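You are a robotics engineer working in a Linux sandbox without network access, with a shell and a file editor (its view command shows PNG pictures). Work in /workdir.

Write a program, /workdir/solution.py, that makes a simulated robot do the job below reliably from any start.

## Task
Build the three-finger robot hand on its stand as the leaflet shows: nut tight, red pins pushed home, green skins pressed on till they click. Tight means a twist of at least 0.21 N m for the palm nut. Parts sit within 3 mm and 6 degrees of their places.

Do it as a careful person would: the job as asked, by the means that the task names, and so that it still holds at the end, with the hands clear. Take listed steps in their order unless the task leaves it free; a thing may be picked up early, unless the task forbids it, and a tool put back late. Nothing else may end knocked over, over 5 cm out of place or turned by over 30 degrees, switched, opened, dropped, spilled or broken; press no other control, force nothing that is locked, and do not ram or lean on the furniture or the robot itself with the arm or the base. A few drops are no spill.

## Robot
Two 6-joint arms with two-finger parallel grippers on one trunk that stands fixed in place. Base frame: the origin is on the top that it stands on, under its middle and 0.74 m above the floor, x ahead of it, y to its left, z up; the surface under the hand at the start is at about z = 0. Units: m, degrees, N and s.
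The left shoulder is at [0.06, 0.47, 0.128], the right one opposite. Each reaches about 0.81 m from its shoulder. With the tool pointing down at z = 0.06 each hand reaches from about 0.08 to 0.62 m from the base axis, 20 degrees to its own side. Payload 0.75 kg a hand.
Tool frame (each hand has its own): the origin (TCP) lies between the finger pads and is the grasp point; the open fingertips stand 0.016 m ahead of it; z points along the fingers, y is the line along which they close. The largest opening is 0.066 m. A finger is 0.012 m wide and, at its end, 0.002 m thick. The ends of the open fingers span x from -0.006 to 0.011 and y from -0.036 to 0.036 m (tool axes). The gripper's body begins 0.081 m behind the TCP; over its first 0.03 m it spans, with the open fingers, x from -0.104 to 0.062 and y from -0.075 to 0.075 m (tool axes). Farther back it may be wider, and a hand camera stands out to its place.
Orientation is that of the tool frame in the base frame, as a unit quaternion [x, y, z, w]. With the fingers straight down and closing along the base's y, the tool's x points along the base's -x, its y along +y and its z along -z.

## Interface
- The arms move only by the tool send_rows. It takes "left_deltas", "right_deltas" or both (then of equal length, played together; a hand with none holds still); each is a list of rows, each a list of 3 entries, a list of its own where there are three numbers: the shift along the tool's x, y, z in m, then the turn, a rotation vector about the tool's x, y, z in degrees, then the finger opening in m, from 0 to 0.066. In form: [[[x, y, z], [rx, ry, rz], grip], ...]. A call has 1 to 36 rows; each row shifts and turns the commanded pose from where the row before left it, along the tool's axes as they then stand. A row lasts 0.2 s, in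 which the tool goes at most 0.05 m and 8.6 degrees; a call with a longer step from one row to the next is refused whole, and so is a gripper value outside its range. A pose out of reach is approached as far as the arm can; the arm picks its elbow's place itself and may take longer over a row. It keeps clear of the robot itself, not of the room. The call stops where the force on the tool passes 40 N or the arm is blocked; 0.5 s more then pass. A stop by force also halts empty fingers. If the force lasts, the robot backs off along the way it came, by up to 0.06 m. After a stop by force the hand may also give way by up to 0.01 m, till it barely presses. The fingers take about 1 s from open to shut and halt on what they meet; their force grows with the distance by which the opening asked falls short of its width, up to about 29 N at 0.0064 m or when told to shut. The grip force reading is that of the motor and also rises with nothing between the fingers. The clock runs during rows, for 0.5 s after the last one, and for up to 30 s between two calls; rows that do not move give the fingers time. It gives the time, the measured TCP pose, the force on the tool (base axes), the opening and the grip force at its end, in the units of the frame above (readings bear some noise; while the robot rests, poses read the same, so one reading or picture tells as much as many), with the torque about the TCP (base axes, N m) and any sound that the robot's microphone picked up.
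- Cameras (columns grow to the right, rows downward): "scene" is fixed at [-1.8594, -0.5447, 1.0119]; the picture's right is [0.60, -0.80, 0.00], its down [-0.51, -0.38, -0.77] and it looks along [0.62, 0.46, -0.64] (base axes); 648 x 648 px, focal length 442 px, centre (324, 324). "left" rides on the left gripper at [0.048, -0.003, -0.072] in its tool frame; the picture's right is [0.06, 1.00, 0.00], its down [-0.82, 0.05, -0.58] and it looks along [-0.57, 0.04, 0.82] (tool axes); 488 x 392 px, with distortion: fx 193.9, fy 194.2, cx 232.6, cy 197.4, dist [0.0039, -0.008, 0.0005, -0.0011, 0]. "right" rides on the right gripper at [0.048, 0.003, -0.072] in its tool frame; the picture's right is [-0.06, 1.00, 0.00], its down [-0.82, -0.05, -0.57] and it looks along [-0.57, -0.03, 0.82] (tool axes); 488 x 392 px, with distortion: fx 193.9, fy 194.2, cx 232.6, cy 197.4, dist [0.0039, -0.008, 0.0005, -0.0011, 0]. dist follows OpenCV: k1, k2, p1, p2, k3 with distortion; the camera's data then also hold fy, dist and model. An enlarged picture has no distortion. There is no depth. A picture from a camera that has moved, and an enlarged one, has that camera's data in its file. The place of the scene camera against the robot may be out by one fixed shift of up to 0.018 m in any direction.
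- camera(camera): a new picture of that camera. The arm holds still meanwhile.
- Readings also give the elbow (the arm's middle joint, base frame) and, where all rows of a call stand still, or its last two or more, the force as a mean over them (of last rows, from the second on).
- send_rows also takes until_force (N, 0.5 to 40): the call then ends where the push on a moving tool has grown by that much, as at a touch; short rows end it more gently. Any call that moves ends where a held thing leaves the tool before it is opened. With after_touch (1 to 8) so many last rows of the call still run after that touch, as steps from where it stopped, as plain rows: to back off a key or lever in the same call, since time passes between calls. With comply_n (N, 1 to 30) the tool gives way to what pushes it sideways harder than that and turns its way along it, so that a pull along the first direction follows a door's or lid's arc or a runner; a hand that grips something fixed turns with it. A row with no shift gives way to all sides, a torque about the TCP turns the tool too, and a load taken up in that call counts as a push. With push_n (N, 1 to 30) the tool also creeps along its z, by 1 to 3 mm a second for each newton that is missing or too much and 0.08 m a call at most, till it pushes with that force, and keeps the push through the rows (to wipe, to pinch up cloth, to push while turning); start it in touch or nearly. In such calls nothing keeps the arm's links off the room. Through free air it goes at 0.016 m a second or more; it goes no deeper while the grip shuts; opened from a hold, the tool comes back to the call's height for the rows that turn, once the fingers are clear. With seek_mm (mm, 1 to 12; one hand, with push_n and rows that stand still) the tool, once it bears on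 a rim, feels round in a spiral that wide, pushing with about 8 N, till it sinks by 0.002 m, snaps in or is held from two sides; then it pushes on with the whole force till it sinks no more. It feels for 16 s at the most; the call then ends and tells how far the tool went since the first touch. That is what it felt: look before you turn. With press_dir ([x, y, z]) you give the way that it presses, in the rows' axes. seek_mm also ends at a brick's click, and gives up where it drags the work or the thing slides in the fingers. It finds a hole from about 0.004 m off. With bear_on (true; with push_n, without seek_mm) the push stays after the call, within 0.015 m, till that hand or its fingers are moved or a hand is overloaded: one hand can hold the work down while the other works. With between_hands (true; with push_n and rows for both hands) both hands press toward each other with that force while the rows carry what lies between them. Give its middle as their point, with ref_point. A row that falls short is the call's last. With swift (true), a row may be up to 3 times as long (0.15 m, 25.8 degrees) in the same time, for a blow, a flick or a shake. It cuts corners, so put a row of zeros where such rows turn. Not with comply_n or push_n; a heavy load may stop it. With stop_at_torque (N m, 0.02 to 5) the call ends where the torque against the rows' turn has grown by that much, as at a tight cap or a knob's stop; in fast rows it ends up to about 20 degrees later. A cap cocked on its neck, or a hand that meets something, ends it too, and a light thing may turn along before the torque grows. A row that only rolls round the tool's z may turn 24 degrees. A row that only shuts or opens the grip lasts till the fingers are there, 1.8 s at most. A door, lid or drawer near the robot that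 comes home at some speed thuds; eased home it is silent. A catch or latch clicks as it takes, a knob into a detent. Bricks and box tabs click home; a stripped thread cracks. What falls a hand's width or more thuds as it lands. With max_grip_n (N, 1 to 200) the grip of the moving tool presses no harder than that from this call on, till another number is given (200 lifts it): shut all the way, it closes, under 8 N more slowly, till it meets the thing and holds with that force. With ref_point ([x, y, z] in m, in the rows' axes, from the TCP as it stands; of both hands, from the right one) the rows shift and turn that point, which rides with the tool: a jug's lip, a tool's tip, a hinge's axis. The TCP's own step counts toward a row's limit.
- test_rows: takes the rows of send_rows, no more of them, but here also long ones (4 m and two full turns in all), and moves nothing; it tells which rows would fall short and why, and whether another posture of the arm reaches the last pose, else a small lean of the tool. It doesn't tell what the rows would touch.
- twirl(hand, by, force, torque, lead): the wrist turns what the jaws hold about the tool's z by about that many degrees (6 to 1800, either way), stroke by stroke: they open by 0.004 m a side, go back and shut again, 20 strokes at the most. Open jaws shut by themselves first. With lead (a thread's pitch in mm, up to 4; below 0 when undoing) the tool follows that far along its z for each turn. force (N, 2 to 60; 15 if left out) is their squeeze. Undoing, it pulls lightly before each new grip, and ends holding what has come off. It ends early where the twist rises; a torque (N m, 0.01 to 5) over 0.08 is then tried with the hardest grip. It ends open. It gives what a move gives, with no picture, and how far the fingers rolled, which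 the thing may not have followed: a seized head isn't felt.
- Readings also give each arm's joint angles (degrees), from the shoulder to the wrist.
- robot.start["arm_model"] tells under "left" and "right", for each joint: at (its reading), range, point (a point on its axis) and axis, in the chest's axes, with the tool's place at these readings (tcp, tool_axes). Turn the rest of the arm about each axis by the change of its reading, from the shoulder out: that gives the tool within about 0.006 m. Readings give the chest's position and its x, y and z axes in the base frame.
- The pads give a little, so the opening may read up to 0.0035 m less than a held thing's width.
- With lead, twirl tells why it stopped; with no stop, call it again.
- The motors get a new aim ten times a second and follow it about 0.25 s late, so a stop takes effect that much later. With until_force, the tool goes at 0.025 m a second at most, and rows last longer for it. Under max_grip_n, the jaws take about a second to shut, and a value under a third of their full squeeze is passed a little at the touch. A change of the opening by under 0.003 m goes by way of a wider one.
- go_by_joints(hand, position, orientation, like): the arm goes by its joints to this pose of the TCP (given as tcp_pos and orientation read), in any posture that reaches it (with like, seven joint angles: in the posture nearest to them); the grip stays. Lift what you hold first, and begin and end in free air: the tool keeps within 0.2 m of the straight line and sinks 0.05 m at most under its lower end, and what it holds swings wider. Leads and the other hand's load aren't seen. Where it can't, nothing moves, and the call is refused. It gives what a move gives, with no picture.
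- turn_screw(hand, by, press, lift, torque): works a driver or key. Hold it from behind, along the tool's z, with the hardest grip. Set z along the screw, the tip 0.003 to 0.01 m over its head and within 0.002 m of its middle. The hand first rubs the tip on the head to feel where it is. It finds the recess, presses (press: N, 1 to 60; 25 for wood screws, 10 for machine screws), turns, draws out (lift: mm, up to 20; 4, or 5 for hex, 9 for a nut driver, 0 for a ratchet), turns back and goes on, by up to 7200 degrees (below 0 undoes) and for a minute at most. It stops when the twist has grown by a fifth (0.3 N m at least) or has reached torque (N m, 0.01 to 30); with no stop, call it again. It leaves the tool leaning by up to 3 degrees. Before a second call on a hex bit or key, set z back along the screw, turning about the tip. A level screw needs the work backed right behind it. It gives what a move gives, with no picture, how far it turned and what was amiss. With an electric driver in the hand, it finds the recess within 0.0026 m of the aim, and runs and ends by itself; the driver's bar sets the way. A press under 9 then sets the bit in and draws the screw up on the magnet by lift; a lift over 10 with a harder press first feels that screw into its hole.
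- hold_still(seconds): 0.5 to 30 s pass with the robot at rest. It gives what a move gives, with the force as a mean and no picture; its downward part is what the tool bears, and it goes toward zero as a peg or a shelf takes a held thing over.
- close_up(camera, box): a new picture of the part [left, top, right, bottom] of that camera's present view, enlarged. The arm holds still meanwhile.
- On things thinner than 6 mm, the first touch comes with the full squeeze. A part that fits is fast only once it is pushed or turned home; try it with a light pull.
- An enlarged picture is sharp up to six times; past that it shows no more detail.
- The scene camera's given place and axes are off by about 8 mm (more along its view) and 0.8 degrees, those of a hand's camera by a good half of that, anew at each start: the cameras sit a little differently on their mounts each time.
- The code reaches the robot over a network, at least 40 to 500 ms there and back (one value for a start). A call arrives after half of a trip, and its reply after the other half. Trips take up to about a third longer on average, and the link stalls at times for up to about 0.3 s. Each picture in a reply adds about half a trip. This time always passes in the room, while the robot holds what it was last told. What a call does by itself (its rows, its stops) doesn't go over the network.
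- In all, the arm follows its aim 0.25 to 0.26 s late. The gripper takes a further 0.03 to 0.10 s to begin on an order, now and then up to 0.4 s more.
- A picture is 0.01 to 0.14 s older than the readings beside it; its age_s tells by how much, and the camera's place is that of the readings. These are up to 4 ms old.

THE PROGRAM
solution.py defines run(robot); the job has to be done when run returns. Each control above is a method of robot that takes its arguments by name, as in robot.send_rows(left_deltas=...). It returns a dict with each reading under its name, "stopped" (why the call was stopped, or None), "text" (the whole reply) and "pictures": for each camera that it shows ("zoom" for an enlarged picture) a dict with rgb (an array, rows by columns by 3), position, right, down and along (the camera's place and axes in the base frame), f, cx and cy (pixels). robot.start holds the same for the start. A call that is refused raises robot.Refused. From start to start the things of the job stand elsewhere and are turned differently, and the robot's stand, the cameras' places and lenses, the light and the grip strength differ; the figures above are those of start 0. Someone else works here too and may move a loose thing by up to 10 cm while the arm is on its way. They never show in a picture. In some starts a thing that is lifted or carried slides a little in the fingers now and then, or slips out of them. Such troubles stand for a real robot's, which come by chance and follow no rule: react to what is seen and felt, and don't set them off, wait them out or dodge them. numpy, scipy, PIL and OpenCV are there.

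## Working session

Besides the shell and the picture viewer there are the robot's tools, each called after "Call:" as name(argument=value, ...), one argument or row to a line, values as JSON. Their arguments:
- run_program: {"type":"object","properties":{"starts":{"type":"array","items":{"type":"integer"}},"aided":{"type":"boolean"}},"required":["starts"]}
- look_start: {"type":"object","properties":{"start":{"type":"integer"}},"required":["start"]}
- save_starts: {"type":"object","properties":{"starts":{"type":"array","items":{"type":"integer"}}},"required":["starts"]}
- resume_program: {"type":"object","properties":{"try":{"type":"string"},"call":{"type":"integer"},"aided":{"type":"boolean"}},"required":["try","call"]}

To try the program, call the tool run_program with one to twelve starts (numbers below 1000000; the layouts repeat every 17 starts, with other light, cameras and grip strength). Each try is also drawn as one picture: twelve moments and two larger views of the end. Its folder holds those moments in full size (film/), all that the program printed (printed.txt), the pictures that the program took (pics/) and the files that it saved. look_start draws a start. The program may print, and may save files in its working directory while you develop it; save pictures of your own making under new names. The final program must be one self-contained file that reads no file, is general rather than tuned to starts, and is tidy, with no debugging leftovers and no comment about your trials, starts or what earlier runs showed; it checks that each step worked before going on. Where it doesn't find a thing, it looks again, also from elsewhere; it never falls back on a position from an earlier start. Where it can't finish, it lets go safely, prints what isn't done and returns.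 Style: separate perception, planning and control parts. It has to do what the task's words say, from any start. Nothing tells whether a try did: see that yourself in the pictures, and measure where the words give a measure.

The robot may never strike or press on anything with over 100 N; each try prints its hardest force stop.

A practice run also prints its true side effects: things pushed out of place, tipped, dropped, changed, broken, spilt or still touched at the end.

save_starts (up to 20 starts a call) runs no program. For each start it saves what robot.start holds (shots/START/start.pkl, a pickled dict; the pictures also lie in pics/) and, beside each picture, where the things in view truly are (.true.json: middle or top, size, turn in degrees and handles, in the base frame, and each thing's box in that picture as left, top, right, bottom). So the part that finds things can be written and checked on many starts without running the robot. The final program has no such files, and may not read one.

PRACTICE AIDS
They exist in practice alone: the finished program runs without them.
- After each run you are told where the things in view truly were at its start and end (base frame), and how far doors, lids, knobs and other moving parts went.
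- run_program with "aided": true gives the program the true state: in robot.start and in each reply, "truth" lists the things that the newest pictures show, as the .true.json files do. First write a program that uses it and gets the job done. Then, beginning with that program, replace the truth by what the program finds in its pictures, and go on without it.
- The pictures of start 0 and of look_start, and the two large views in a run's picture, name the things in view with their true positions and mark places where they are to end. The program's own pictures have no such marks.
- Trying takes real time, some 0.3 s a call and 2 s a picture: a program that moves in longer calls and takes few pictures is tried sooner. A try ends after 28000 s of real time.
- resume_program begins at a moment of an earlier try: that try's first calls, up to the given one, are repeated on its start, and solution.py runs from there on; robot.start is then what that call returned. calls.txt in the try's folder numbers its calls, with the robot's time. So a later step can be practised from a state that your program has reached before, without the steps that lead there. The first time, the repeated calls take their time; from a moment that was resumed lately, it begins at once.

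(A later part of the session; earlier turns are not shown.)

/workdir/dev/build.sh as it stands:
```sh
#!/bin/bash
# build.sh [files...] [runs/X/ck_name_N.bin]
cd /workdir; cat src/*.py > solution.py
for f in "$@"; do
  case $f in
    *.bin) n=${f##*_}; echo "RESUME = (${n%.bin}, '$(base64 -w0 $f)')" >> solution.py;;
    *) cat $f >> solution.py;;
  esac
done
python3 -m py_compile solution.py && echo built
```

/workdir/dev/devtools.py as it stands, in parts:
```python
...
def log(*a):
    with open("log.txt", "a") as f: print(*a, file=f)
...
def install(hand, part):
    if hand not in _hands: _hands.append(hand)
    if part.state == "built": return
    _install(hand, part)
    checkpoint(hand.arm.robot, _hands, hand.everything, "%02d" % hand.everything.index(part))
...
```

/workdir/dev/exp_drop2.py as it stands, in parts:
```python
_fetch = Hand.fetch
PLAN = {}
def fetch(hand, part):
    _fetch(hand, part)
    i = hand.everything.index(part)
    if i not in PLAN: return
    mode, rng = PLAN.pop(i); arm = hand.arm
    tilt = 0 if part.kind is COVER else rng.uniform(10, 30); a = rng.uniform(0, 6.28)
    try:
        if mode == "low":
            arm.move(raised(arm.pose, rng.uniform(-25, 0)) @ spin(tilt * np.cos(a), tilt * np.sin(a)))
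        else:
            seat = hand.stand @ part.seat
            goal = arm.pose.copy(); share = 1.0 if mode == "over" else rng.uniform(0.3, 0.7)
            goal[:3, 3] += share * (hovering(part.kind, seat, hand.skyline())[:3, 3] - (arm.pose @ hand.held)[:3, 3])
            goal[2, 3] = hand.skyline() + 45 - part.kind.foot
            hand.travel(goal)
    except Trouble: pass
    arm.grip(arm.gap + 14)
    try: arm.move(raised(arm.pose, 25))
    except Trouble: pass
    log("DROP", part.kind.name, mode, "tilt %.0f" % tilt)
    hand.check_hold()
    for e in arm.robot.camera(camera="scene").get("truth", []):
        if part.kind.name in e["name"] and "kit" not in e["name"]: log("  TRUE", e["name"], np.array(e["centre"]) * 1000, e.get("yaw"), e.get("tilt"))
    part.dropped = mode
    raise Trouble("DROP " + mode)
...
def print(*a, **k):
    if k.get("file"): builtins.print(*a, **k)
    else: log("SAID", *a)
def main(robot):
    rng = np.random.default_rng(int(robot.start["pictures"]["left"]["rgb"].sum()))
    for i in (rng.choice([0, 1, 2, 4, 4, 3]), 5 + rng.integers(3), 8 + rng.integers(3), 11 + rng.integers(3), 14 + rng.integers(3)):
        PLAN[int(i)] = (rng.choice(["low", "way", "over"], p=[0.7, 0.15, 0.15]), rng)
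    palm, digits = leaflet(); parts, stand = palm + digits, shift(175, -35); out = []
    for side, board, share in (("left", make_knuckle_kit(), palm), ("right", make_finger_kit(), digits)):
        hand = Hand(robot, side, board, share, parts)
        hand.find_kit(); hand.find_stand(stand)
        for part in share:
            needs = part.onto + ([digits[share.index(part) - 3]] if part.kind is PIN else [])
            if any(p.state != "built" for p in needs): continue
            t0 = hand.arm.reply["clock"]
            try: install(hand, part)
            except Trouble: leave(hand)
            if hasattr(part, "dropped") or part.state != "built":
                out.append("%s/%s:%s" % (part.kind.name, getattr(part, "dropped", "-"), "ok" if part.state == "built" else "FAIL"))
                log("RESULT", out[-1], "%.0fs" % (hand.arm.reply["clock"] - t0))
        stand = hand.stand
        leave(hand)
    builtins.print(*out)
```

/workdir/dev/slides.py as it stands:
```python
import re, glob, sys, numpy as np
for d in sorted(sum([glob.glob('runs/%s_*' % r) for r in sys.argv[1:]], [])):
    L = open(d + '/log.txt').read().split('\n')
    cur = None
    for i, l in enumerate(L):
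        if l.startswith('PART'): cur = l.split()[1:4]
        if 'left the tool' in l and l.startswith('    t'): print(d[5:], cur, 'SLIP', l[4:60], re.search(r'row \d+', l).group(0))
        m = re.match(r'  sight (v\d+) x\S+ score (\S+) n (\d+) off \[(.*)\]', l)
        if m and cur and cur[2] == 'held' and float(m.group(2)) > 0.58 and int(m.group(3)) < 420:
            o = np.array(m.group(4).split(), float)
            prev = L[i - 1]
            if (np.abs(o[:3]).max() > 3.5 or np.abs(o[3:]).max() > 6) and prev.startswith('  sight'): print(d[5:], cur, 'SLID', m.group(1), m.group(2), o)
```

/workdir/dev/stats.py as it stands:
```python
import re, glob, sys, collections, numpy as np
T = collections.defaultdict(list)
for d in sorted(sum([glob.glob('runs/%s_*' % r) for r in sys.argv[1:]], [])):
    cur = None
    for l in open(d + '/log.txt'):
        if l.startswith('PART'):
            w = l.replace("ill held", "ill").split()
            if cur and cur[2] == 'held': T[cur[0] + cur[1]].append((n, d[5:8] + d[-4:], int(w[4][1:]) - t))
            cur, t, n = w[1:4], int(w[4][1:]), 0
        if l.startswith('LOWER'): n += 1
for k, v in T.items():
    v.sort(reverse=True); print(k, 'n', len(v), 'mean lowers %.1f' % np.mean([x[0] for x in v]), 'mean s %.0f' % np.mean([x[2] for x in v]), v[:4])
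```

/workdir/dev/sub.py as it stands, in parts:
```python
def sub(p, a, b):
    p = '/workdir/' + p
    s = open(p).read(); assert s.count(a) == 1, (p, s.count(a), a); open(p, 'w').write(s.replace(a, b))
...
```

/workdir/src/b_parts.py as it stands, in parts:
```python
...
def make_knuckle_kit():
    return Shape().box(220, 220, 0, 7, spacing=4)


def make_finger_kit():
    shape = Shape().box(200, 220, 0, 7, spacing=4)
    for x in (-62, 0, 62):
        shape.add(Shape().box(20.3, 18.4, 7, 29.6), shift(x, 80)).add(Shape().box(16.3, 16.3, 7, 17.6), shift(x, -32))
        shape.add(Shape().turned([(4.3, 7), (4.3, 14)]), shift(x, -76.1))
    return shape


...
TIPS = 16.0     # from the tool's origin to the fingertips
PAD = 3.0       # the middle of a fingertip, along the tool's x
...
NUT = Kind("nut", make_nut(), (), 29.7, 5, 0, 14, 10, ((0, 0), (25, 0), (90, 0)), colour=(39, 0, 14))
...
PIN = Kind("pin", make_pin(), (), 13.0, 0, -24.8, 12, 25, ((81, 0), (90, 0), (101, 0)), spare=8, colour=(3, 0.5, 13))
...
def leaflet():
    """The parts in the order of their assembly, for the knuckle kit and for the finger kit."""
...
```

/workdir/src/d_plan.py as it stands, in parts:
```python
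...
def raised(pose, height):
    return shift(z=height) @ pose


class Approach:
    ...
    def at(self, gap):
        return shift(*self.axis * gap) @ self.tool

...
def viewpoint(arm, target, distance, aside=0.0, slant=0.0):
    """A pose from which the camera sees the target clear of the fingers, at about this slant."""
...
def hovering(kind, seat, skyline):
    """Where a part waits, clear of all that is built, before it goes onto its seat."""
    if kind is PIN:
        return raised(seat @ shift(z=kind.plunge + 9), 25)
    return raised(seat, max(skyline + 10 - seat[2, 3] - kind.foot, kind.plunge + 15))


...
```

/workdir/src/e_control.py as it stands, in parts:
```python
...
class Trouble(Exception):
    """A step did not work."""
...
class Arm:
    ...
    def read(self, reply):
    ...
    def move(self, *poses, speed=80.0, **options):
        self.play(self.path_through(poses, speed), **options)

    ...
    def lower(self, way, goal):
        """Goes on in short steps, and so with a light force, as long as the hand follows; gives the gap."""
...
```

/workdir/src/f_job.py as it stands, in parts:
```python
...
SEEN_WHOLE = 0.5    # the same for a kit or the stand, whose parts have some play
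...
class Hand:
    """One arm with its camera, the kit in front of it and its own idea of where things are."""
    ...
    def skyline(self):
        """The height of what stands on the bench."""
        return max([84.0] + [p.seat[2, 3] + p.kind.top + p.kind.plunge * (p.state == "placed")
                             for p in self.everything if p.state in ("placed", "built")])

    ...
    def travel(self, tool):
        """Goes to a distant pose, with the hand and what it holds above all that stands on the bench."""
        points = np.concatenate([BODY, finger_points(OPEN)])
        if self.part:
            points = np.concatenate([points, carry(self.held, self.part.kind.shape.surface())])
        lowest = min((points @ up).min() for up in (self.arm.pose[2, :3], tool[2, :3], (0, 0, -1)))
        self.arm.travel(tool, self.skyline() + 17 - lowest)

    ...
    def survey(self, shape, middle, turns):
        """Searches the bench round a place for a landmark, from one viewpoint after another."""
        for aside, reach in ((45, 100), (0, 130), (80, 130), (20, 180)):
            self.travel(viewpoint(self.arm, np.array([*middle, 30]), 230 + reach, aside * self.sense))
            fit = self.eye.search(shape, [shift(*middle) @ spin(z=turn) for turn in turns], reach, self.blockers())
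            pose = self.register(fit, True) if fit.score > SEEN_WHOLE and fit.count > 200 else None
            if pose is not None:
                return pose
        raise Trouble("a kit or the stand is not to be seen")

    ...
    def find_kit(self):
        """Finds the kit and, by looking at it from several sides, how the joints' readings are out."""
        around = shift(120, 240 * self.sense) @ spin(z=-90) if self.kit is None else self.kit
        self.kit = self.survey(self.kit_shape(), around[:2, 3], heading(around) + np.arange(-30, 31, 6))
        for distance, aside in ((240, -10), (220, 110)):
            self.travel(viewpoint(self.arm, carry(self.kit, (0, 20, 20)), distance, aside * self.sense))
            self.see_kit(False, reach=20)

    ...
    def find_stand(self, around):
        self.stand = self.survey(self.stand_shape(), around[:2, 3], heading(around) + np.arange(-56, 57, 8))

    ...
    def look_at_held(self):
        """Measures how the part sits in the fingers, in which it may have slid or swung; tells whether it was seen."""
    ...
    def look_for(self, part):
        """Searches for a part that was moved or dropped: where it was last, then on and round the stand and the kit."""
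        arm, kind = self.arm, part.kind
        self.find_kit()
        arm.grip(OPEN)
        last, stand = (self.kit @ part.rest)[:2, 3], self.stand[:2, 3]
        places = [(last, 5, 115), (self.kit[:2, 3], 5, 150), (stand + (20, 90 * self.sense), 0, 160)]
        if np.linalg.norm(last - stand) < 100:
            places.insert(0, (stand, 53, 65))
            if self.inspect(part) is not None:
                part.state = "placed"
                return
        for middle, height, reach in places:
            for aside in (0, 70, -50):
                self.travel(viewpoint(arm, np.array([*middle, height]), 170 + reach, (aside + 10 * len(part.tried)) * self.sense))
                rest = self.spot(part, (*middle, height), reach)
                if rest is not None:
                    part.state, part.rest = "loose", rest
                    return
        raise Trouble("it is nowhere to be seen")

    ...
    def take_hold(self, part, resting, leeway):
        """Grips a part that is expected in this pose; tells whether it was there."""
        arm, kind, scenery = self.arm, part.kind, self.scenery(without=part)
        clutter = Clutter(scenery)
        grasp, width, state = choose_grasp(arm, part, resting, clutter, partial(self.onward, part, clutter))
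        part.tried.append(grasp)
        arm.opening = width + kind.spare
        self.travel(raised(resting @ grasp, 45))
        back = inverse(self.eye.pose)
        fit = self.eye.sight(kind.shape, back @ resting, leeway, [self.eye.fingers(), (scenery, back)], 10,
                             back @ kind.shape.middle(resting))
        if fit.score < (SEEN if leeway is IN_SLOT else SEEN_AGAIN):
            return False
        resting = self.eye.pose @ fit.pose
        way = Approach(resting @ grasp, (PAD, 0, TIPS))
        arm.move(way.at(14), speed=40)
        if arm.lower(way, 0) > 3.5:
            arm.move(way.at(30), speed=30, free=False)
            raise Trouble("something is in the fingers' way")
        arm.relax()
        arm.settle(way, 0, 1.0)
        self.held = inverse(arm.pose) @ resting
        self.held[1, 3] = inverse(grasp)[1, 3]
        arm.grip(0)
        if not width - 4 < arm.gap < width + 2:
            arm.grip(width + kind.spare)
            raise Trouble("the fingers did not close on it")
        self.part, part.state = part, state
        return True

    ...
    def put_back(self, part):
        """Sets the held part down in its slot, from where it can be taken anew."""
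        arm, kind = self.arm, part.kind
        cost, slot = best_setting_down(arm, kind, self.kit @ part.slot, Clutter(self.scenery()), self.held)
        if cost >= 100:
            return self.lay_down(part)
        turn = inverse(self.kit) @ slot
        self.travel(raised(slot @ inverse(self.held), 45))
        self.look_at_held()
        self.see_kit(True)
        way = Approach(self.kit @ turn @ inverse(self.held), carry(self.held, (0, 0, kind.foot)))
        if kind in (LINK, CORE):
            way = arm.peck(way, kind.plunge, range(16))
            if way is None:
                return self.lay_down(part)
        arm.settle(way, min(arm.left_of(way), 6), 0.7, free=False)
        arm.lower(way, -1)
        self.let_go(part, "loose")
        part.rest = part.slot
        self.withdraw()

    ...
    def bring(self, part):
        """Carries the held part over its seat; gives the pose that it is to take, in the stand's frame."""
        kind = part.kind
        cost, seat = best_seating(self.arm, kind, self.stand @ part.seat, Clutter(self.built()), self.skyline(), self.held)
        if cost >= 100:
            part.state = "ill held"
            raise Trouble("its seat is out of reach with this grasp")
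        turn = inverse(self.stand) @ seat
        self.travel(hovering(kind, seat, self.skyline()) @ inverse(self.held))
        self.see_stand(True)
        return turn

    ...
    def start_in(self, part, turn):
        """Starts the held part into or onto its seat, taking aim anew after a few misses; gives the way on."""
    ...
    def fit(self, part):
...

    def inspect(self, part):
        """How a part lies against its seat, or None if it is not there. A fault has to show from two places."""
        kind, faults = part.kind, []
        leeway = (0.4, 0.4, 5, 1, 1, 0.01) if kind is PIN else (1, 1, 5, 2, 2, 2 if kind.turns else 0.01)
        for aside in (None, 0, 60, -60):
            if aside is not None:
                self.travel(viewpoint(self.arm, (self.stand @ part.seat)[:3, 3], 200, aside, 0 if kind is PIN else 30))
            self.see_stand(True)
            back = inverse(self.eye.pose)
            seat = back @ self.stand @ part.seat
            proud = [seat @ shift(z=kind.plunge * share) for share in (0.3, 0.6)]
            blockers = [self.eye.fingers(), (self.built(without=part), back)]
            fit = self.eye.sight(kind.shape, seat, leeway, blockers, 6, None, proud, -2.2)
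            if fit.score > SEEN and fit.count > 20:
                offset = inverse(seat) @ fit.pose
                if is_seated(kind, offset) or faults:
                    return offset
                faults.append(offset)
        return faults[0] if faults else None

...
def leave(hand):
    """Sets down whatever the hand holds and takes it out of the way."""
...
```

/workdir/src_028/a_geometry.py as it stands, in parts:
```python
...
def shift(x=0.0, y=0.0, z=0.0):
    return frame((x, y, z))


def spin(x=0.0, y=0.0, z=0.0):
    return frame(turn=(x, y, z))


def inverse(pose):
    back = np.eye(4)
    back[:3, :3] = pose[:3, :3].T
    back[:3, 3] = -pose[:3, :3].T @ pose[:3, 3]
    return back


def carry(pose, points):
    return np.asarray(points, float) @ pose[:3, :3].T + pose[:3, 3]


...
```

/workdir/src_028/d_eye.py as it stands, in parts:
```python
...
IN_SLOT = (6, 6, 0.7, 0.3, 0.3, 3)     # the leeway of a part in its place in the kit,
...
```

View /tmp/m.png

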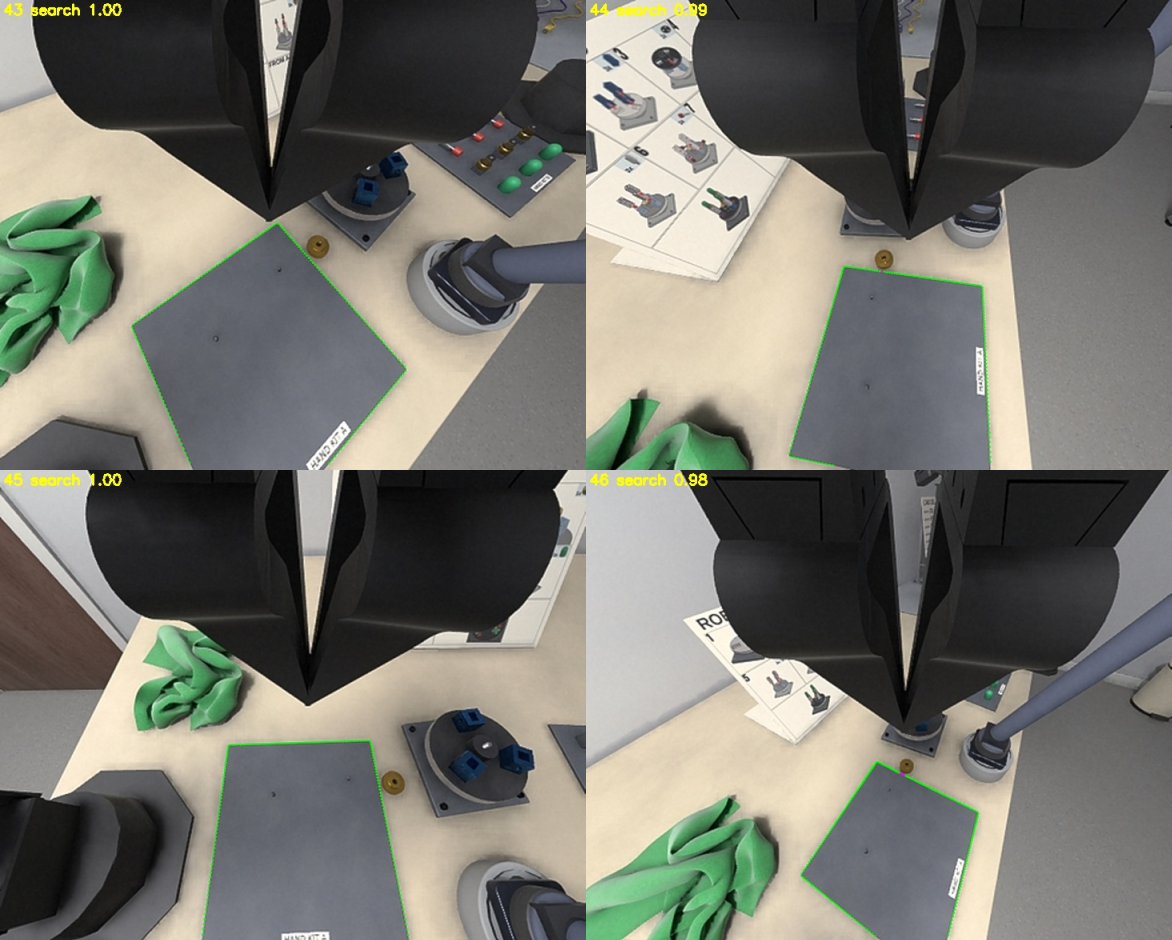

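```bash
cd /workdir && cat dev/sub.py
python3 - <<'EOF'
import sys; sys.path.insert(0,'dev')
from sub import *
sub(F, "fit.score > SEEN_WHOLE and fit.count > 200 else None", "fit.score > SEEN_WHOLE and fit.count > 120 else None")
sub(F, """            places.insert(0, (stand, 53, 65))
            if self.inspect(part) is not None:""", """            places.insert(0, (stand, 53, 65))
            self.view_seat(part, -30)
            if self.inspect(part) is not None:""")
sub(F, """    def inspect(self, part):""", """    def view_seat(self, part, aside):
        self.travel(viewpoint(self.arm, (self.stand @ part.seat)[:3, 3], 200, aside, 0 if part.kind is PIN else 30))

    def inspect(self, part):""")
sub(F, """                self.travel(viewpoint(self.arm, (self.stand @ part.seat)[:3, 3], 200, aside, 0 if kind is PIN else 30))
""", """                self.view_seat(part, aside)
""")
sub(F, """        arm.move(way.at(14), speed=40)
        if arm.lower(way, 0) > 3.5:
            arm.move(way.at(30), speed=30, free=False)""", """        arm.move(way.at(14 if leeway is IN_SLOT else 42), speed=40)
        if arm.lower(way, 0) > 3.5:
            arm.move(way.at(45), speed=30, free=False)""")
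sub(F, """        self.look_at_held()
        way = self.start_in(part, self.bring(part))""", """        self.look_at_held()
        if kind is not PIN and carry(inverse(self.held), (PAD, 0, TIPS))[2] > kind.tips + 6:
            part.state = "ill held"
            raise Trouble("it has slid to the fingertips")
        way = self.start_in(part, self.bring(part))""")
EOF
dev/build.sh
```

```text
def sub(p, a, b):
    p = '/workdir/' + p
    s = open(p).read(); assert s.count(a) == 1, (p, s.count(a), a); open(p, 'w').write(s.replace(a, b))
A, B, C, D, P, E, F = ['src/' + n + '.py' for n in 'a_geometry b_parts c_vision d_eye d_plan e_control f_job'.split()]
built
```

```bash
cd /workdir && python3 - <<'EOF'
import sys; sys.path.insert(0,'dev')
from sub import *
sub(F, """        self.travel(hovering(kind, seat, self.skyline()) @ inverse(self.held))
""", """        self.travel(raised(hovering(kind, seat, self.skyline()), 45 * (kind is PIN)) @ inverse(self.held))
""")
s = open('dev/exp_drop2.py').read()
s = s[:s.index('def main(robot):')]
s = s.replace('''        if mode == "low":''', '''        if mode == "lift":
            arm.move(raised(arm.pose, -25))
        elif mode == "low":''')
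s = s.replace('''    if i not in PLAN: return
''', '''    if i in FAKE:
        what, rng = FAKE.pop(i); a = rng.uniform(0, 6.28); r = rng.uniform(30, 80)
        pose = getattr(hand, what); pose = shift(r * abs(np.cos(a)), r * np.sin(a) * (0.5 if what == "stand" else 1)) @ pose @ spin(z=rng.uniform(-15, 15))
        setattr(hand, what, pose); log("FAKE", what, "%.0f" % r)
    if i not in PLAN: return
''').replace("PLAN = {}", "PLAN, FAKE = {}, {}")
s += '''def main(robot):
    rng = np.random.default_rng(int(robot.start["pictures"]["left"]["rgb"].sum()))
    for i in (*rng.choice(3, 2, replace=False), 3, 4, *(5 + rng.choice(3, 3, replace=False))):
        PLAN[int(i)] = (rng.choice(["lift", "low", "way", "over"], p=[0.15, 0.25, 0.25, 0.35]), rng)
    FAKE[int(rng.choice([i for i in (0, 1, 2, 8) if i not in PLAN]))] = ("stand", rng)
    palm, digits = leaflet(); parts, stand = palm + digits, shift(175, -35); out = []
    for side, board, share in (("left", make_knuckle_kit(), palm), ("right", make_finger_kit(), digits)):
        hand = Hand(robot, side, board, share, parts)
        hand.find_kit(); hand.find_stand(stand)
        for part in share[:4 if side == "right" else 5]:
            needs = part.onto + ([digits[share.index(part) - 3]] if part.kind is PIN else [palm[3]] if part.kind is NUT else [])
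            if any(p.state != "built" for p in needs): continue
            t0 = hand.arm.reply["clock"]
            try: install(hand, part)
            except Trouble: leave(hand)
            if hasattr(part, "dropped") or part.state != "built":
                out.append("%s/%s:%s" % (part.kind.name, getattr(part, "dropped", "-"), "ok" if part.state == "built" else "FAIL"))
                log("RESULT", out[-1], "%.0fs" % (hand.arm.reply["clock"] - t0))
        stand = hand.stand
        leave(hand)
    builtins.print(*out)
PATIENCE = 8
'''
open('dev/exp_drop3.py','w').write(s)
EOF
dev/build.sh dev/devtools.py dev/exp_drop3.py
```

```text
built
```

Call:
run_program(
  starts=[162,163,164,165,166,167,168,169,170,171,172,173],
  aided=true,
)

```text
start 162: the program ran to its end; ended at 1219 s after 428 calls; force stops 0; side effects: none; picture: runs/030_start162/film.png
truly, at the start (base frame, m): palm stand middle [0.172, -0.01, 0.042], turned -111.0 degrees; palm cover middle [0.119, 0.259, 0.019], turned -94.0 degrees; knuckle middle [0.021, 0.294, 0.028], turned -94.0 degrees; finger link middle [0.213, -0.211, 0.042], turned -90.0 degrees; hinge pin middle [0.156, -0.211, 0.014], turned -90.0 degrees; knuckle middle [0.016, 0.229, 0.028], turned -94.0 degrees; finger link middle [0.213, -0.273, 0.042], turned -90.0 degrees; hinge pin middle [0.156, -0.273, 0.014], turned -90.0 degrees; knuckle middle [0.011, 0.163, 0.028], turned -94.0 degrees; finger link middle [0.213, -0.335, 0.042], turned -90.0 degrees; hinge pin middle [0.156, -0.335, 0.014], turned -90.0 degrees; fingertip skin middle [0.057, -0.335, 0.02], turned -90.0 degrees; robot hand leaflet middle [0.438, 0.006, 0.133], turned -103.0 degrees; finger kit board middle [0.133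, -0.273, 0.015], turned -90.0 degrees; knuckle kit board middle [0.078, 0.224, 0.008], turned -94.0 degrees
truly, at the end (base frame, m): palm stand middle [0.172, -0.01, 0.042], turned -111.0 degrees; palm cover middle [0.173, -0.009, 0.093], turned -94.0 degrees; knuckle middle [0.208, -0.024, 0.061], turned 159.0 degrees; finger link middle [0.213, -0.211, 0.042], turned -90.0 degrees; knuckle middle [0.167, 0.028, 0.061], turned -81.0 degrees; finger link middle [0.213, -0.273, 0.042], turned -90.0 degrees; knuckle middle [0.143, -0.034, 0.061], turned 39.0 degrees; finger link middle [0.213, -0.335, 0.042], turned -90.0 degrees; palm nut middle [0.128, 0.152, 0.014], turned -94.0 degrees; fingertip skin middle [0.057, -0.335, 0.02], turned -90.0 degrees; backdrop cloth middle [0.324, 0.408, 0.02], its own corners [[0.223, 0.483, 0.005], [0.269, 0.387, 0.001], [0.374, 0.317, 0.001], [0.364, 0.528, 0.001]], 28% lying open; knuckle kit board middle [0.078, 0.224, 0.008], turned -94.0 degrees; finger kit board middle [0.133, -0.273, 0.015], turned -90.0 degrees; robot hand leaflet middle [0.439, 0.005, 0.133], turned -103.0 degrees

start 163: the program ran to its end; ended at 1633 s after 570 calls; force stops 0; side effects: none; picture: runs/030_start163/film.png
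truly, at the start (base frame, m): palm stand middle [0.177, -0.067, 0.042], turned -85.0 degrees; palm cover middle [0.138, 0.248, 0.019], turned -95.0 degrees; knuckle middle [0.041, 0.285, 0.028], turned -95.0 degrees; finger link middle [0.219, -0.199, 0.042], turned -86.0 degrees; knuckle middle [0.035, 0.219, 0.028], turned -95.0 degrees; finger link middle [0.223, -0.261, 0.042], turned -86.0 degrees; knuckle middle [0.029, 0.154, 0.028], turned -95.0 degrees; finger link middle [0.227, -0.323, 0.042], turned -86.0 degrees; hinge pin middle [0.17, -0.326, 0.014], turned -86.0 degrees; backdrop cloth middle [0.324, 0.408, 0.02], its own corners [[0.223, 0.483, 0.005], [0.269, 0.387, 0.001], [0.374, 0.317, 0.001], [0.364, 0.528, 0.001]], 28% lying open; finger kit board middle [0.143, -0.266, 0.015], turned -86.0 degrees; robot hand leaflet middle [0.449, 0.095, 0.133], turned -93.0 degrees
truly, at the end (base frame, m): palm stand middle [0.177, -0.067, 0.042], turned -85.0 degrees; palm cover middle [0.138, 0.248, 0.019], turned -95.0 degrees; knuckle middle [0.215, -0.064, 0.061], turned -175.0 degrees; finger link middle [0.264, 0.031, 0.011], turned -79.0 degrees; hinge pin middle [0.162, -0.203, 0.014], turned -87.0 degrees; sensor core middle [0.107, -0.206, 0.026], turned -87.0 degrees; knuckle middle [0.155, -0.036, 0.061], turned -55.0 degrees; finger link middle [0.156, -0.035, 0.094], turned -55.0 degrees; hinge pin middle [0.166, -0.265, 0.014], turned -87.0 degrees; sensor core middle [0.111, -0.268, 0.026], turned -87.0 degrees; knuckle middle [0.077, -0.033, 0.014], turned 84.0 degrees; finger link middle [0.227, -0.323, 0.042], turned -87.0 degrees; hinge pin middle [0.17, -0.327, 0.014], turned -87.0 degrees; sensor core middle [0.115, -0.33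, 0.026], turned -87.0 degrees; fingertip skin middle [0.063, -0.209, 0.02], turned -87.0 degrees; fingertip skin middle [0.067, -0.271, 0.02], turned -87.0 degrees
knuckle/over:ok knuckle/way:FAIL link/over:FAIL link/way:ok

start 164: the program ran to its end; ended at 2455 s after 926 calls; force stops 0; side effects: none; picture: runs/030_start164/film.png
truly, at the start (base frame, m): palm stand middle [0.148, -0.042, 0.042], turned -63.0 degrees; palm cover middle [0.135, 0.244, 0.019], turned -100.0 degrees; knuckle middle [0.041, 0.288, 0.028], turned -100.0 degrees; finger link middle [0.207, -0.206, 0.042], turned -92.0 degrees; sensor core middle [0.095, -0.202, 0.026], turned -92.0 degrees; knuckle middle [0.03, 0.223, 0.028], turned -100.0 degrees; finger link middle [0.205, -0.268, 0.042], turned -92.0 degrees; sensor core middle [0.093, -0.264, 0.026], turned -92.0 degrees; knuckle middle [0.019, 0.158, 0.028], turned -100.0 degrees; finger link middle [0.202, -0.33, 0.042], turned -92.0 degrees; sensor core middle [0.091, -0.326, 0.026], turned -92.0 degrees; palm nut middle [0.134, 0.137, 0.014], turned -100.0 degrees; fingertip skin middle [0.051, -0.2, 0.02], turned -92.0 degrees; fingertip skin middle [0.049, -0.262, 0.02], turned -92.0 degrees; fingertip skin middle [0.047, -0.324, 0.02], turned -92.0 degrees; backdrop cloth middle [0.324, 0.408, 0.02], its own corners [[0.223, 0.483, 0.005], [0.269, 0.387, 0.001], [0.374, 0.317, 0.001], [0.364, 0.528, 0.001]], 28% lying open
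truly, at the end (base frame, m): palm stand middle [0.148, -0.042, 0.042], turned -63.0 degrees; palm cover middle [0.148, -0.042, 0.062], turned 57.0 degrees; knuckle middle [0.182, -0.025, 0.061], turned 27.0 degrees; finger link middle [0.261, -0.071, 0.011], turned -157.0 degrees; hinge pin middle [0.139, -0.206, 0.014], turned -92.0 degrees; sensor core middle [0.084, -0.204, 0.026], turned -92.0 degrees; knuckle middle [0.116, -0.021, 0.061], turned -33.0 degrees; finger link middle [0.126, -0.182, 0.021], turned -90.0 degrees; hinge pin middle [0.137, -0.268, 0.014], turned -92.0 degrees; sensor core middle [0.082, -0.266, 0.026], turned -92.0 degrees; knuckle middle [0.146, -0.08, 0.061], turned -93.0 degrees; finger link middle [0.146, -0.081, 0.094], turned -93.0 degrees; hinge pin middle [0.135, -0.33, 0.014], turned -92.0 degrees; sensor core middle [0.08, -0.328, 0.026], turned -92.0 degrees; palm nut middle [0.148, -0.008, 0.069], turned 100.0 degrees; fingertip skin middle [0.04, -0.203, 0.02], turned -92.0 degrees
knuckle/way:ok knuckle/lift:ok cover/lift:ok nut/over:FAIL link/over:FAIL link/way:FAIL link/low:ok

start 165: the program ran to its end; ended at 1021 s after 435 calls; force stops 0; side effects: none; picture: runs/030_start165/film.png
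truly, at the start (base frame, m): palm stand middle [0.158, -0.047, 0.042], turned -68.0 degrees; palm cover middle [0.133, 0.254, 0.019], turned -90.0 degrees; knuckle middle [0.033, 0.281, 0.028], turned -90.0 degrees; finger link middle [0.232, -0.206, 0.042], turned -90.0 degrees; knuckle middle [0.033, 0.215, 0.028], turned -90.0 degrees; finger link middle [0.232, -0.268, 0.042], turned -90.0 degrees; knuckle middle [0.033, 0.149, 0.028], turned -90.0 degrees; finger link middle [0.232, -0.33, 0.042], turned -90.0 degrees; palm nut middle [0.15, 0.148, 0.014], turned -90.0 degrees; backdrop cloth middle [0.324, 0.408, 0.02], its own corners [[0.223, 0.483, 0.005], [0.269, 0.387, 0.001], [0.374, 0.317, 0.001], [0.364, 0.528, 0.001]], 28% lying open; robot hand leaflet middle [0.459, -0.122, 0.133], turned -104.0 degrees; finger kit board middle [0.152, -0.268, 0.015], turned -90.0 degrees
truly, at the end (base frame, m): palm stand middle [0.158, -0.047, 0.042], turned -68.0 degrees; palm cover middle [0.159, -0.044, 0.094], turned -90.0 degrees; knuckle middle [0.193, -0.032, 0.061], turned -158.0 degrees; finger link middle [0.232, -0.206, 0.042], turned -90.0 degrees; hinge pin middle [0.175, -0.206, 0.014], turned -90.0 degrees; knuckle middle [0.128, -0.023, 0.061], turned -38.0 degrees; finger link middle [0.232, -0.268, 0.042], turned -90.0 degrees; knuckle middle [0.153, -0.085, 0.061], turned 82.0 degrees; finger link middle [0.232, -0.33, 0.042], turned -90.0 degrees; palm nut middle [0.15, 0.147, 0.014], turned -90.0 degrees; backdrop cloth middle [0.324, 0.408, 0.02], its own corners [[0.223, 0.483, 0.005], [0.269, 0.387, 0.001], [0.374, 0.317, 0.001], [0.364, 0.528, 0.001]], 28% lying open; knuckle kit board middle [0.095, 0.215, 0.008], turned -90.0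 degrees; finger kit board middle [0.152, -0.268, 0.015], turned -90.0 degrees; robot hand leaflet middle [0.459, -0.122, 0.133], turned -104.0 degrees

start 166: the program ran to its end; ended at 1116 s after 535 calls; force stops 0; side effects: none; picture: runs/030_start166/film.png
truly, at the start (base frame, m): palm stand middle [0.156, -0.021, 0.042], turned -122.0 degrees; palm cover middle [0.131, 0.256, 0.019], turned -91.0 degrees; knuckle middle [0.032, 0.286, 0.028], turned -91.0 degrees; finger link middle [0.171, -0.206, 0.042], turned -89.0 degrees; knuckle middle [0.03, 0.22, 0.028], turned -91.0 degrees; finger link middle [0.172, -0.268, 0.042], turned -89.0 degrees; knuckle middle [0.029, 0.154, 0.028], turned -91.0 degrees; finger link middle [0.173, -0.33, 0.042], turned -89.0 degrees; palm nut middle [0.146, 0.15, 0.014], turned -91.0 degrees; fingertip skin middle [0.017, -0.332, 0.02], turned -89.0 degrees; backdrop cloth middle [0.324, 0.408, 0.02], its own corners [[0.223, 0.483, 0.005], [0.269, 0.387, 0.001], [0.374, 0.317, 0.001], [0.364, 0.528, 0.001]], 28% lying open; finger kit board middle [0.092, -0.269, 0.015], turned -89.0 degrees; robot hand leaflet middle [0.448, -0.097, 0.133], turned -101.0 degrees
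truly, at the end (base frame, m): palm stand middle [0.156, -0.021, 0.042], turned -122.0 degrees; palm cover middle [0.157, -0.022, 0.062], turned -122.0 degrees; knuckle middle [0.188, -0.042, 0.061], turned -32.0 degrees; finger link middle [0.207, -0.123, 0.01], turned -48.0 degrees; hinge pin middle [0.114, -0.207, 0.014], turned -89.0 degrees; sensor core middle [0.059, -0.207, 0.026], turned -89.0 degrees; knuckle middle [0.158, 0.017, 0.061], turned -92.0 degrees; finger link middle [0.172, -0.268, 0.042], turned -89.0 degrees; hinge pin middle [0.115, -0.269, 0.014], turned -89.0 degrees; sensor core middle [0.06, -0.269, 0.026], turned -89.0 degrees; knuckle middle [0.123, -0.039, 0.061], turned -152.0 degrees; finger link middle [0.173, -0.33, 0.042], turned -89.0 degrees; sensor core middle [0.061, -0.331, 0.026], turned -89.0 degrees; palm nut middle [0.156, -0.021, 0.08], turned -89.0 degrees; fingertip skin middle [0.015, -0.208, 0.02], turned -89.0 degrees; fingertip skin middle [0.016, -0.27, 0.02], turned -89.0 degrees
knuckle/low:ok knuckle/lift:ok cover/way:ok nut/lift:ok link/way:FAIL link/-:FAIL link/-:FAIL

start 167: the program ran to its end; ended at 1841 s after 674 calls; force stops 0; side effects: none; picture: runs/030_start167/film.png
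truly, at the start (base frame, m): palm stand middle [0.142, -0.037, 0.042], turned -90.0 degrees; palm cover middle [0.161, 0.265, 0.019], turned -92.0 degrees; knuckle middle [0.062, 0.296, 0.028], turned -92.0 degrees; finger link middle [0.199, -0.209, 0.042], turned -87.0 degrees; knuckle middle [0.06, 0.23, 0.028], turned -92.0 degrees; finger link middle [0.203, -0.271, 0.042], turned -87.0 degrees; knuckle middle [0.059, 0.164, 0.028], turned -92.0 degrees; finger link middle [0.206, -0.333, 0.042], turned -87.0 degrees; palm nut middle [0.176, 0.159, 0.014], turned -92.0 degrees; backdrop cloth middle [0.324, 0.408, 0.02], its own corners [[0.223, 0.483, 0.005], [0.269, 0.387, 0.001], [0.374, 0.317, 0.001], [0.364, 0.528, 0.001]], 28% lying open; finger kit board middle [0.123, -0.276, 0.015], turned -87.0 degrees; robot hand leaflet middle [0.469, -0.088, 0.133], turned -104.0 degrees; knuckle kit board middle [0.122, 0.228, 0.008], turned -92.0 degrees
truly, at the end (base frame, m): palm stand middle [0.142, -0.037, 0.042], turned -90.0 degrees; palm cover middle [0.161, 0.265, 0.019], turned -92.0 degrees; knuckle middle [0.18, -0.037, 0.061], turned -180.0 degrees; finger link middle [0.202, 0.117, 0.019], turned -91.0 degrees; hinge pin middle [0.142, -0.213, 0.014], turned -87.0 degrees; sensor core middle [0.087, -0.216, 0.026], turned -87.0 degrees; knuckle middle [0.123, -0.005, 0.061], turned -60.0 degrees; finger link middle [0.123, -0.005, 0.094], turned -59.0 degrees; hinge pin middle [0.145, -0.274, 0.014], turned -87.0 degrees; sensor core middle [0.09, -0.278, 0.026], turned -87.0 degrees; knuckle middle [-0.001, 0.067, 0.021], turned -102.0 degrees; finger link middle [0.206, -0.333, 0.042], turned -87.0 degrees; hinge pin middle [0.149, -0.336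, 0.014], turned -87.0 degrees; sensor core middle [0.094, -0.34, 0.026], turned -87.0 degrees; palm nut middle [0.176, 0.159, 0.014], turned -92.0 degrees; fingertip skin middle [0.043, -0.218, 0.02], turned -87.0 degrees
solution.py:688: RuntimeWarning: overflow encountered in multiply
  beside = cv2.distanceTransform(1 - patches, cv2.DIST_L2, 3) * np.float32(step / slack)
knuckle/way:ok knuckle/way:FAIL link/over:FAIL link/lift:ok

start 168: the program ran to its end; ended at 2527 s after 1027 calls; force stops 0; side effects: none; picture: runs/030_start168/film.png
truly, at the start (base frame, m): palm stand middle [0.152, -0.042, 0.042], turned -114.0 degrees; palm cover middle [0.115, 0.251, 0.019], turned -87.0 degrees; knuckle middle [0.014, 0.275, 0.028], turned -87.0 degrees; finger link middle [0.21, -0.198, 0.042], turned -90.0 degrees; hinge pin middle [0.153, -0.198, 0.014], turned -90.0 degrees; knuckle middle [0.017, 0.209, 0.028], turned -87.0 degrees; finger link middle [0.21, -0.26, 0.042], turned -90.0 degrees; hinge pin middle [0.153, -0.26, 0.014], turned -90.0 degrees; knuckle middle [0.02, 0.143, 0.028], turned -87.0 degrees; finger link middle [0.21, -0.322, 0.042], turned -90.0 degrees; hinge pin middle [0.153, -0.322, 0.014], turned -90.0 degrees; palm nut middle [0.137, 0.146, 0.014], turned -87.0 degrees; backdrop cloth middle [0.324, 0.408, 0.02], its own corners [[0.223, 0.483, 0.005], [0.269, 0.387, 0.001], [0.374, 0.317, 0.001], [0.364, 0.528, 0.001]], 28% lying open; finger kit board middle [0.13, -0.26, 0.015], turned -90.0 degrees; robot hand leaflet middle [0.468, 0.056, 0.133], turned -79.0 degrees
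truly, at the end (base frame, m): palm stand middle [0.152, -0.042, 0.042], turned -114.0 degrees; palm cover middle [0.115, 0.251, 0.019], turned -87.0 degrees; knuckle middle [0.216, -0.121, 0.019], turned 128.0 degrees; finger link middle [0.189, -0.142, 0.02], turned 133.0 degrees; hinge pin middle [0.191, -0.034, 0.069], turned 155.0 degrees; sensor core middle [0.098, -0.198, 0.026], turned -90.0 degrees; knuckle middle [0.085, 0.056, 0.014], turned 91.0 degrees; finger link middle [0.21, -0.26, 0.042], turned -90.0 degrees; hinge pin middle [0.153, -0.26, 0.014], turned -90.0 degrees; sensor core middle [0.098, -0.26, 0.026], turned -90.0 degrees; knuckle middle [0.121, -0.064, 0.061], turned -145.0 degrees; finger link middle [0.027, -0.064, 0.011], turned -162.0 degrees; hinge pin middle [0.153, -0.322, 0.014], turned -90.0 degrees; sensor core middle [0.098, -0.322, 0.026], turned -90.0 degrees; palm nut middle [0.137, 0.146, 0.014], turned -87.0 degrees; fingertip skin middle [0.054, -0.198, 0.02], turned -90.0 degrees
solution.py:688: RuntimeWarning: overflow encountered in multiply
  beside = cv2.distanceTransform(1 - patches, cv2.DIST_L2, 3) * np.float32(step / slack)
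knuckle/lift:ok knuckle/way:FAIL link/way:ok link/over:FAIL pin/-:FAIL

start 169: the program ran to its end; ended at 2033 s after 802 calls; force stops 0; side effects: none; picture: runs/030_start169/film.png
truly, at the start (base frame, m): palm stand middle [0.195, -0.025, 0.042], turned -69.0 degrees; palm cover middle [0.186, 0.241, 0.019], turned -92.0 degrees; knuckle middle [0.087, 0.272, 0.028], turned -92.0 degrees; finger link middle [0.194, -0.212, 0.042], turned -89.0 degrees; knuckle middle [0.085, 0.206, 0.028], turned -92.0 degrees; finger link middle [0.195, -0.274, 0.042], turned -89.0 degrees; knuckle middle [0.082, 0.14, 0.028], turned -92.0 degrees; finger link middle [0.196, -0.336, 0.042], turned -89.0 degrees; backdrop cloth middle [0.324, 0.408, 0.02], its own corners [[0.223, 0.483, 0.005], [0.269, 0.387, 0.001], [0.374, 0.317, 0.001], [0.364, 0.528, 0.001]], 28% lying open; finger kit board middle [0.115, -0.276, 0.015], turned -89.0 degrees
truly, at the end (base frame, m): palm stand middle [0.195, -0.025, 0.042], turned -69.0 degrees; palm cover middle [0.186, 0.012, 0.093], turned -119.0 degrees; knuckle middle [0.231, -0.011, 0.061], turned 21.0 degrees; finger link middle [0.194, -0.213, 0.042], turned 91.0 degrees; hinge pin middle [0.137, -0.214, 0.014], turned -89.0 degrees; sensor core middle [0.082, -0.215, 0.026], turned -89.0 degrees; knuckle middle [0.166, -0.001, 0.061], turned 141.0 degrees; finger link middle [0.167, 0.002, 0.12], turned -88.0 degrees; hinge pin middle [0.138, -0.276, 0.014], turned -89.0 degrees; sensor core middle [0.083, -0.277, 0.026], turned -89.0 degrees; knuckle middle [0.189, -0.062, 0.061], turned -99.0 degrees; finger link middle [0.189, -0.062, 0.094], turned -99.0 degrees; hinge pin middle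 [0.139, -0.338, 0.014], turned -89.0 degrees; sensor core middle [0.084, -0.339, 0.026], turned -89.0 degrees; fingertip skin middle [0.038, -0.216, 0.02], turned -89.0 degrees; fingertip skin middle [0.039, -0.278, 0.02], turned -89.0 degrees
knuckle/way:ok knuckle/low:ok cover/over:FAIL link/way:FAIL link/over:FAIL link/lift:ok

start 170: the program ran to its end; ended at 2215 s after 871 calls; force stops 0; side effects: none; picture: runs/030_start170/film.png
truly, at the start (base frame, m): palm stand middle [0.183, -0.05, 0.042], turned -82.0 degrees; palm cover middle [0.128, 0.25, 0.019], turned -93.0 degrees; finger link middle [0.2, -0.202, 0.042], turned -91.0 degrees; palm nut middle [0.14, 0.144, 0.014], turned -93.0 degrees; fingertip skin middle [0.044, -0.198, 0.02], turned -91.0 degrees; backdrop cloth middle [0.324, 0.408, 0.02], its own corners [[0.223, 0.483, 0.005], [0.269, 0.387, 0.001], [0.374, 0.317, 0.001], [0.364, 0.528, 0.001]], 28% lying open; robot hand leaflet middle [0.451, -0.154, 0.133], turned -108.0 degrees; finger kit board middle [0.119, -0.262, 0.015], turned -91.0 degrees; knuckle kit board middle [0.089, 0.214, 0.008], turned -93.0 degrees
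truly, at the end (base frame, m): palm stand middle [0.183, -0.051, 0.042], turned -82.0 degrees; palm cover middle [0.183, -0.051, 0.062], turned -82.0 degrees; knuckle middle [0.22, -0.045, 0.061], turned -172.0 degrees; finger link middle [0.22, -0.046, 0.094], turned -172.0 degrees; hinge pin middle [0.22, -0.039, 0.07], turned -171.0 degrees; sensor core middle [0.088, -0.2, 0.026], turned -92.0 degrees; knuckle middle [0.159, -0.021, 0.061], turned -52.0 degrees; finger link middle [0.282, 0.141, 0.01], turned 157.0 degrees; hinge pin middle [0.142, -0.263, 0.014], turned -92.0 degrees; sensor core middle [0.087, -0.262, 0.026], turned -92.0 degrees; knuckle middle [0.169, -0.086, 0.061], turned -111.0 degrees; finger link middle [0.169, -0.086, 0.094], turned -111.0 degrees; hinge pin middle [0.14, -0.325, 0.014], turned -92.0 degrees; sensor core middle [0.085, -0.324, 0.026], turned -92.0 degrees; palm nut middle [0.184, -0.024, 0.069], turned 48.0 degrees; fingertip skin middle [0.044, -0.198, 0.02], turned -92.0 degrees
knuckle/over:ok knuckle/way:ok cover/low:ok nut/over:FAIL link/way:ok link/over:FAIL link/lift:ok

start 171: the program ran to its end; ended at 953 s after 350 calls; force stops 0; side effects: none; picture: runs/030_start171/film.png
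truly, at the start (base frame, m): palm stand middle [0.159, -0.057, 0.042], turned -75.0 degrees; palm cover middle [0.153, 0.257, 0.019], turned -94.0 degrees; knuckle middle [0.055, 0.292, 0.028], turned -94.0 degrees; finger link middle [0.225, -0.205, 0.042], turned -90.0 degrees; hinge pin middle [0.168, -0.205, 0.014], turned -90.0 degrees; knuckle middle [0.05, 0.227, 0.028], turned -94.0 degrees; finger link middle [0.224, -0.267, 0.042], turned -90.0 degrees; hinge pin middle [0.167, -0.267, 0.014], turned -90.0 degrees; knuckle middle [0.045, 0.161, 0.028], turned -94.0 degrees; finger link middle [0.224, -0.329, 0.042], turned -90.0 degrees; hinge pin middle [0.167, -0.329, 0.014], turned -90.0 degrees; palm nut middle [0.162, 0.15, 0.014], turned -94.0 degrees; fingertip skin middle [0.069, -0.204, 0.02], turned -90.0 degrees; fingertip skin middle [0.068, -0.266, 0.02], turned -90.0 degrees; fingertip skin middle [0.068, -0.328, 0.02], turned -90.0 degrees; backdrop cloth middle [0.324, 0.408, 0.02], its own corners [[0.223, 0.483, 0.005], [0.269, 0.387, 0.001], [0.374, 0.317, 0.001], [0.364, 0.528, 0.001]], 28% lying open
truly, at the end (base frame, m): palm stand middle [0.159, -0.057, 0.042], turned -75.0 degrees; palm cover middle [0.159, -0.058, 0.093], turned -95.0 degrees; knuckle middle [0.196, -0.047, 0.061], turned -165.0 degrees; finger link middle [0.225, -0.205, 0.042], turned -90.0 degrees; hinge pin middle [0.168, -0.205, 0.014], turned -90.0 degrees; knuckle middle [0.132, -0.03, 0.061], turned -45.0 degrees; finger link middle [0.224, -0.267, 0.042], turned -90.0 degrees; knuckle middle [0.149, -0.094, 0.061], turned -105.0 degrees; finger link middle [0.224, -0.329, 0.042], turned -90.0 degrees; palm nut middle [0.162, 0.15, 0.014], turned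 -94.0 degrees; fingertip skin middle [0.069, -0.204, 0.02], turned -90.0 degrees; fingertip skin middle [0.068, -0.266, 0.02], turned -90.0 degrees; fingertip skin middle [0.068, -0.328, 0.02], turned -90.0 degrees; backdrop cloth middle [0.324, 0.408, 0.02], its own corners [[0.223, 0.483, 0.005], [0.269, 0.387, 0.001], [0.374, 0.317, 0.001], [0.364, 0.528, 0.001]], 28% lying open; knuckle kit board middle [0.112, 0.222, 0.008], turned -94.0 degrees; finger kit board middle [0.144, -0.267, 0.015], turned -90.0 degrees

start 172: the program ran to its end; ended at 1702 s after 733 calls; force stops 0; side effects: none; picture: runs/030_start172/film.png
truly, at the start (base frame, m): palm stand middle [0.197, -0.037, 0.042], turned -67.0 degrees; palm cover middle [0.132, 0.238, 0.019], turned -94.0 degrees; knuckle middle [0.034, 0.273, 0.028], turned -94.0 degrees; finger link middle [0.225, -0.216, 0.042], turned -94.0 degrees; knuckle middle [0.03, 0.207, 0.028], turned -94.0 degrees; finger link middle [0.22, -0.278, 0.042], turned -94.0 degrees; knuckle middle [0.026, 0.141, 0.028], turned -94.0 degrees; finger link middle [0.216, -0.34, 0.042], turned -94.0 degrees; backdrop cloth middle [0.324, 0.408, 0.02], its own corners [[0.223, 0.483, 0.005], [0.269, 0.387, 0.001], [0.374, 0.317, 0.001], [0.364, 0.528, 0.001]], 28% lying open; finger kit board middle [0.141, -0.272, 0.015], turned -94.0 degrees; robot hand leaflet middle [0.459, -0.072, 0.133], turned -88.0 degrees
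truly, at the end (base frame, m): palm stand middle [0.198, -0.037, 0.042], turned -68.0 degrees; palm cover middle [0.198, -0.038, 0.062], turned -68.0 degrees; knuckle middle [0.233, -0.023, 0.061], turned -158.0 degrees; finger link middle [0.233, -0.023, 0.094], turned -158.0 degrees; hinge pin middle [0.232, -0.018, 0.07], turned -157.0 degrees; sensor core middle [0.113, -0.209, 0.026], turned -94.0 degrees; knuckle middle [0.168, -0.014, 0.061], turned -38.0 degrees; finger link middle [0.05, -0.015, 0.011], turned -123.0 degrees; hinge pin middle [0.164, -0.275, 0.014], turned -94.0 degrees; sensor core middle [0.109, -0.271, 0.026], turned -94.0 degrees; knuckle middle [0.193, -0.075, 0.061], turned -98.0 degrees; finger link middle [0.198, -0.309, 0.028], turned 126.0 degrees; hinge pin middle [0.159, -0.336, 0.014], turned -94.0 degrees; sensor core middle [0.104, -0.333, 0.026], turned -94.0 degrees; palm nut middle [0.198, -0.037, 0.08], turned -134.0 degrees; fingertip skin middle [0.069, -0.206, 0.02], turned -94.0 degrees
knuckle/low:ok knuckle/low:ok cover/low:ok nut/over:ok link/over:ok link/over:FAIL link/lift:FAIL

start 173: the program ran to its end; ended at 912 s after 371 calls; force stops 0; side effects: none; picture: runs/030_start173/film.png
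truly, at the start (base frame, m): palm stand middle [0.14, -0.011, 0.042], turned -101.0 degrees; palm cover middle [0.155, 0.242, 0.019], turned -94.0 degrees; knuckle middle [0.057, 0.276, 0.028], turned -94.0 degrees; finger link middle [0.206, -0.204, 0.042], turned -90.0 degrees; hinge pin middle [0.149, -0.204, 0.014], turned -90.0 degrees; knuckle middle [0.052, 0.211, 0.028], turned -94.0 degrees; finger link middle [0.206, -0.266, 0.042], turned -90.0 degrees; hinge pin middle [0.149, -0.266, 0.014], turned -90.0 degrees; knuckle middle [0.048, 0.145, 0.028], turned -94.0 degrees; finger link middle [0.206, -0.328, 0.042], turned -90.0 degrees; hinge pin middle [0.149, -0.328, 0.014], turned -90.0 degrees; palm nut middle [0.165, 0.135, 0.014], turned -94.0 degrees; fingertip skin middle [0.05, -0.203, 0.02], turned -90.0 degrees; backdrop cloth middle [0.324, 0.408, 0.02], its own corners [[0.223, 0.483, 0.005], [0.269, 0.387, 0.001], [0.374, 0.317, 0.001], [0.364, 0.528, 0.001]], 28% lying open; finger kit board middle [0.126, -0.266, 0.015], turned -90.0 degrees; robot hand leaflet middle [0.444, -0.072, 0.133], turned -73.0 degrees
truly, at the end (base frame, m): palm stand middle [0.14, -0.011, 0.042], turned -101.0 degrees; palm cover middle [0.142, -0.008, 0.094], turned -93.0 degrees; knuckle middle [0.177, -0.017, 0.061], turned -11.0 degrees; finger link middle [0.206, -0.204, 0.042], turned -90.0 degrees; knuckle middle [0.128, 0.025, 0.061], turned -71.0 degrees; finger link middle [0.206, -0.266, 0.042], turned -90.0 degrees; knuckle middle [0.115, -0.039, 0.061], turned -131.0 degrees; finger link middle [0.206, -0.328, 0.042], turned -90.0 degrees; palm nut middle [0.165, 0.135, 0.014], turned -94.0 degrees; fingertip skin middle [0.05, -0.203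, 0.02], turned -90.0 degrees; backdrop cloth middle [0.324, 0.408, 0.02], its own corners [[0.223, 0.483, 0.005], [0.269, 0.387, 0.001], [0.374, 0.317, 0.001], [0.364, 0.528, 0.001]], 28% lying open; knuckle kit board middle [0.114, 0.206, 0.008], turned -94.0 degrees; finger kit board middle [0.126, -0.266, 0.015], turned -90.0 degrees; robot hand leaflet middle [0.444, -0.072, 0.133], turned -73.0 degrees
```

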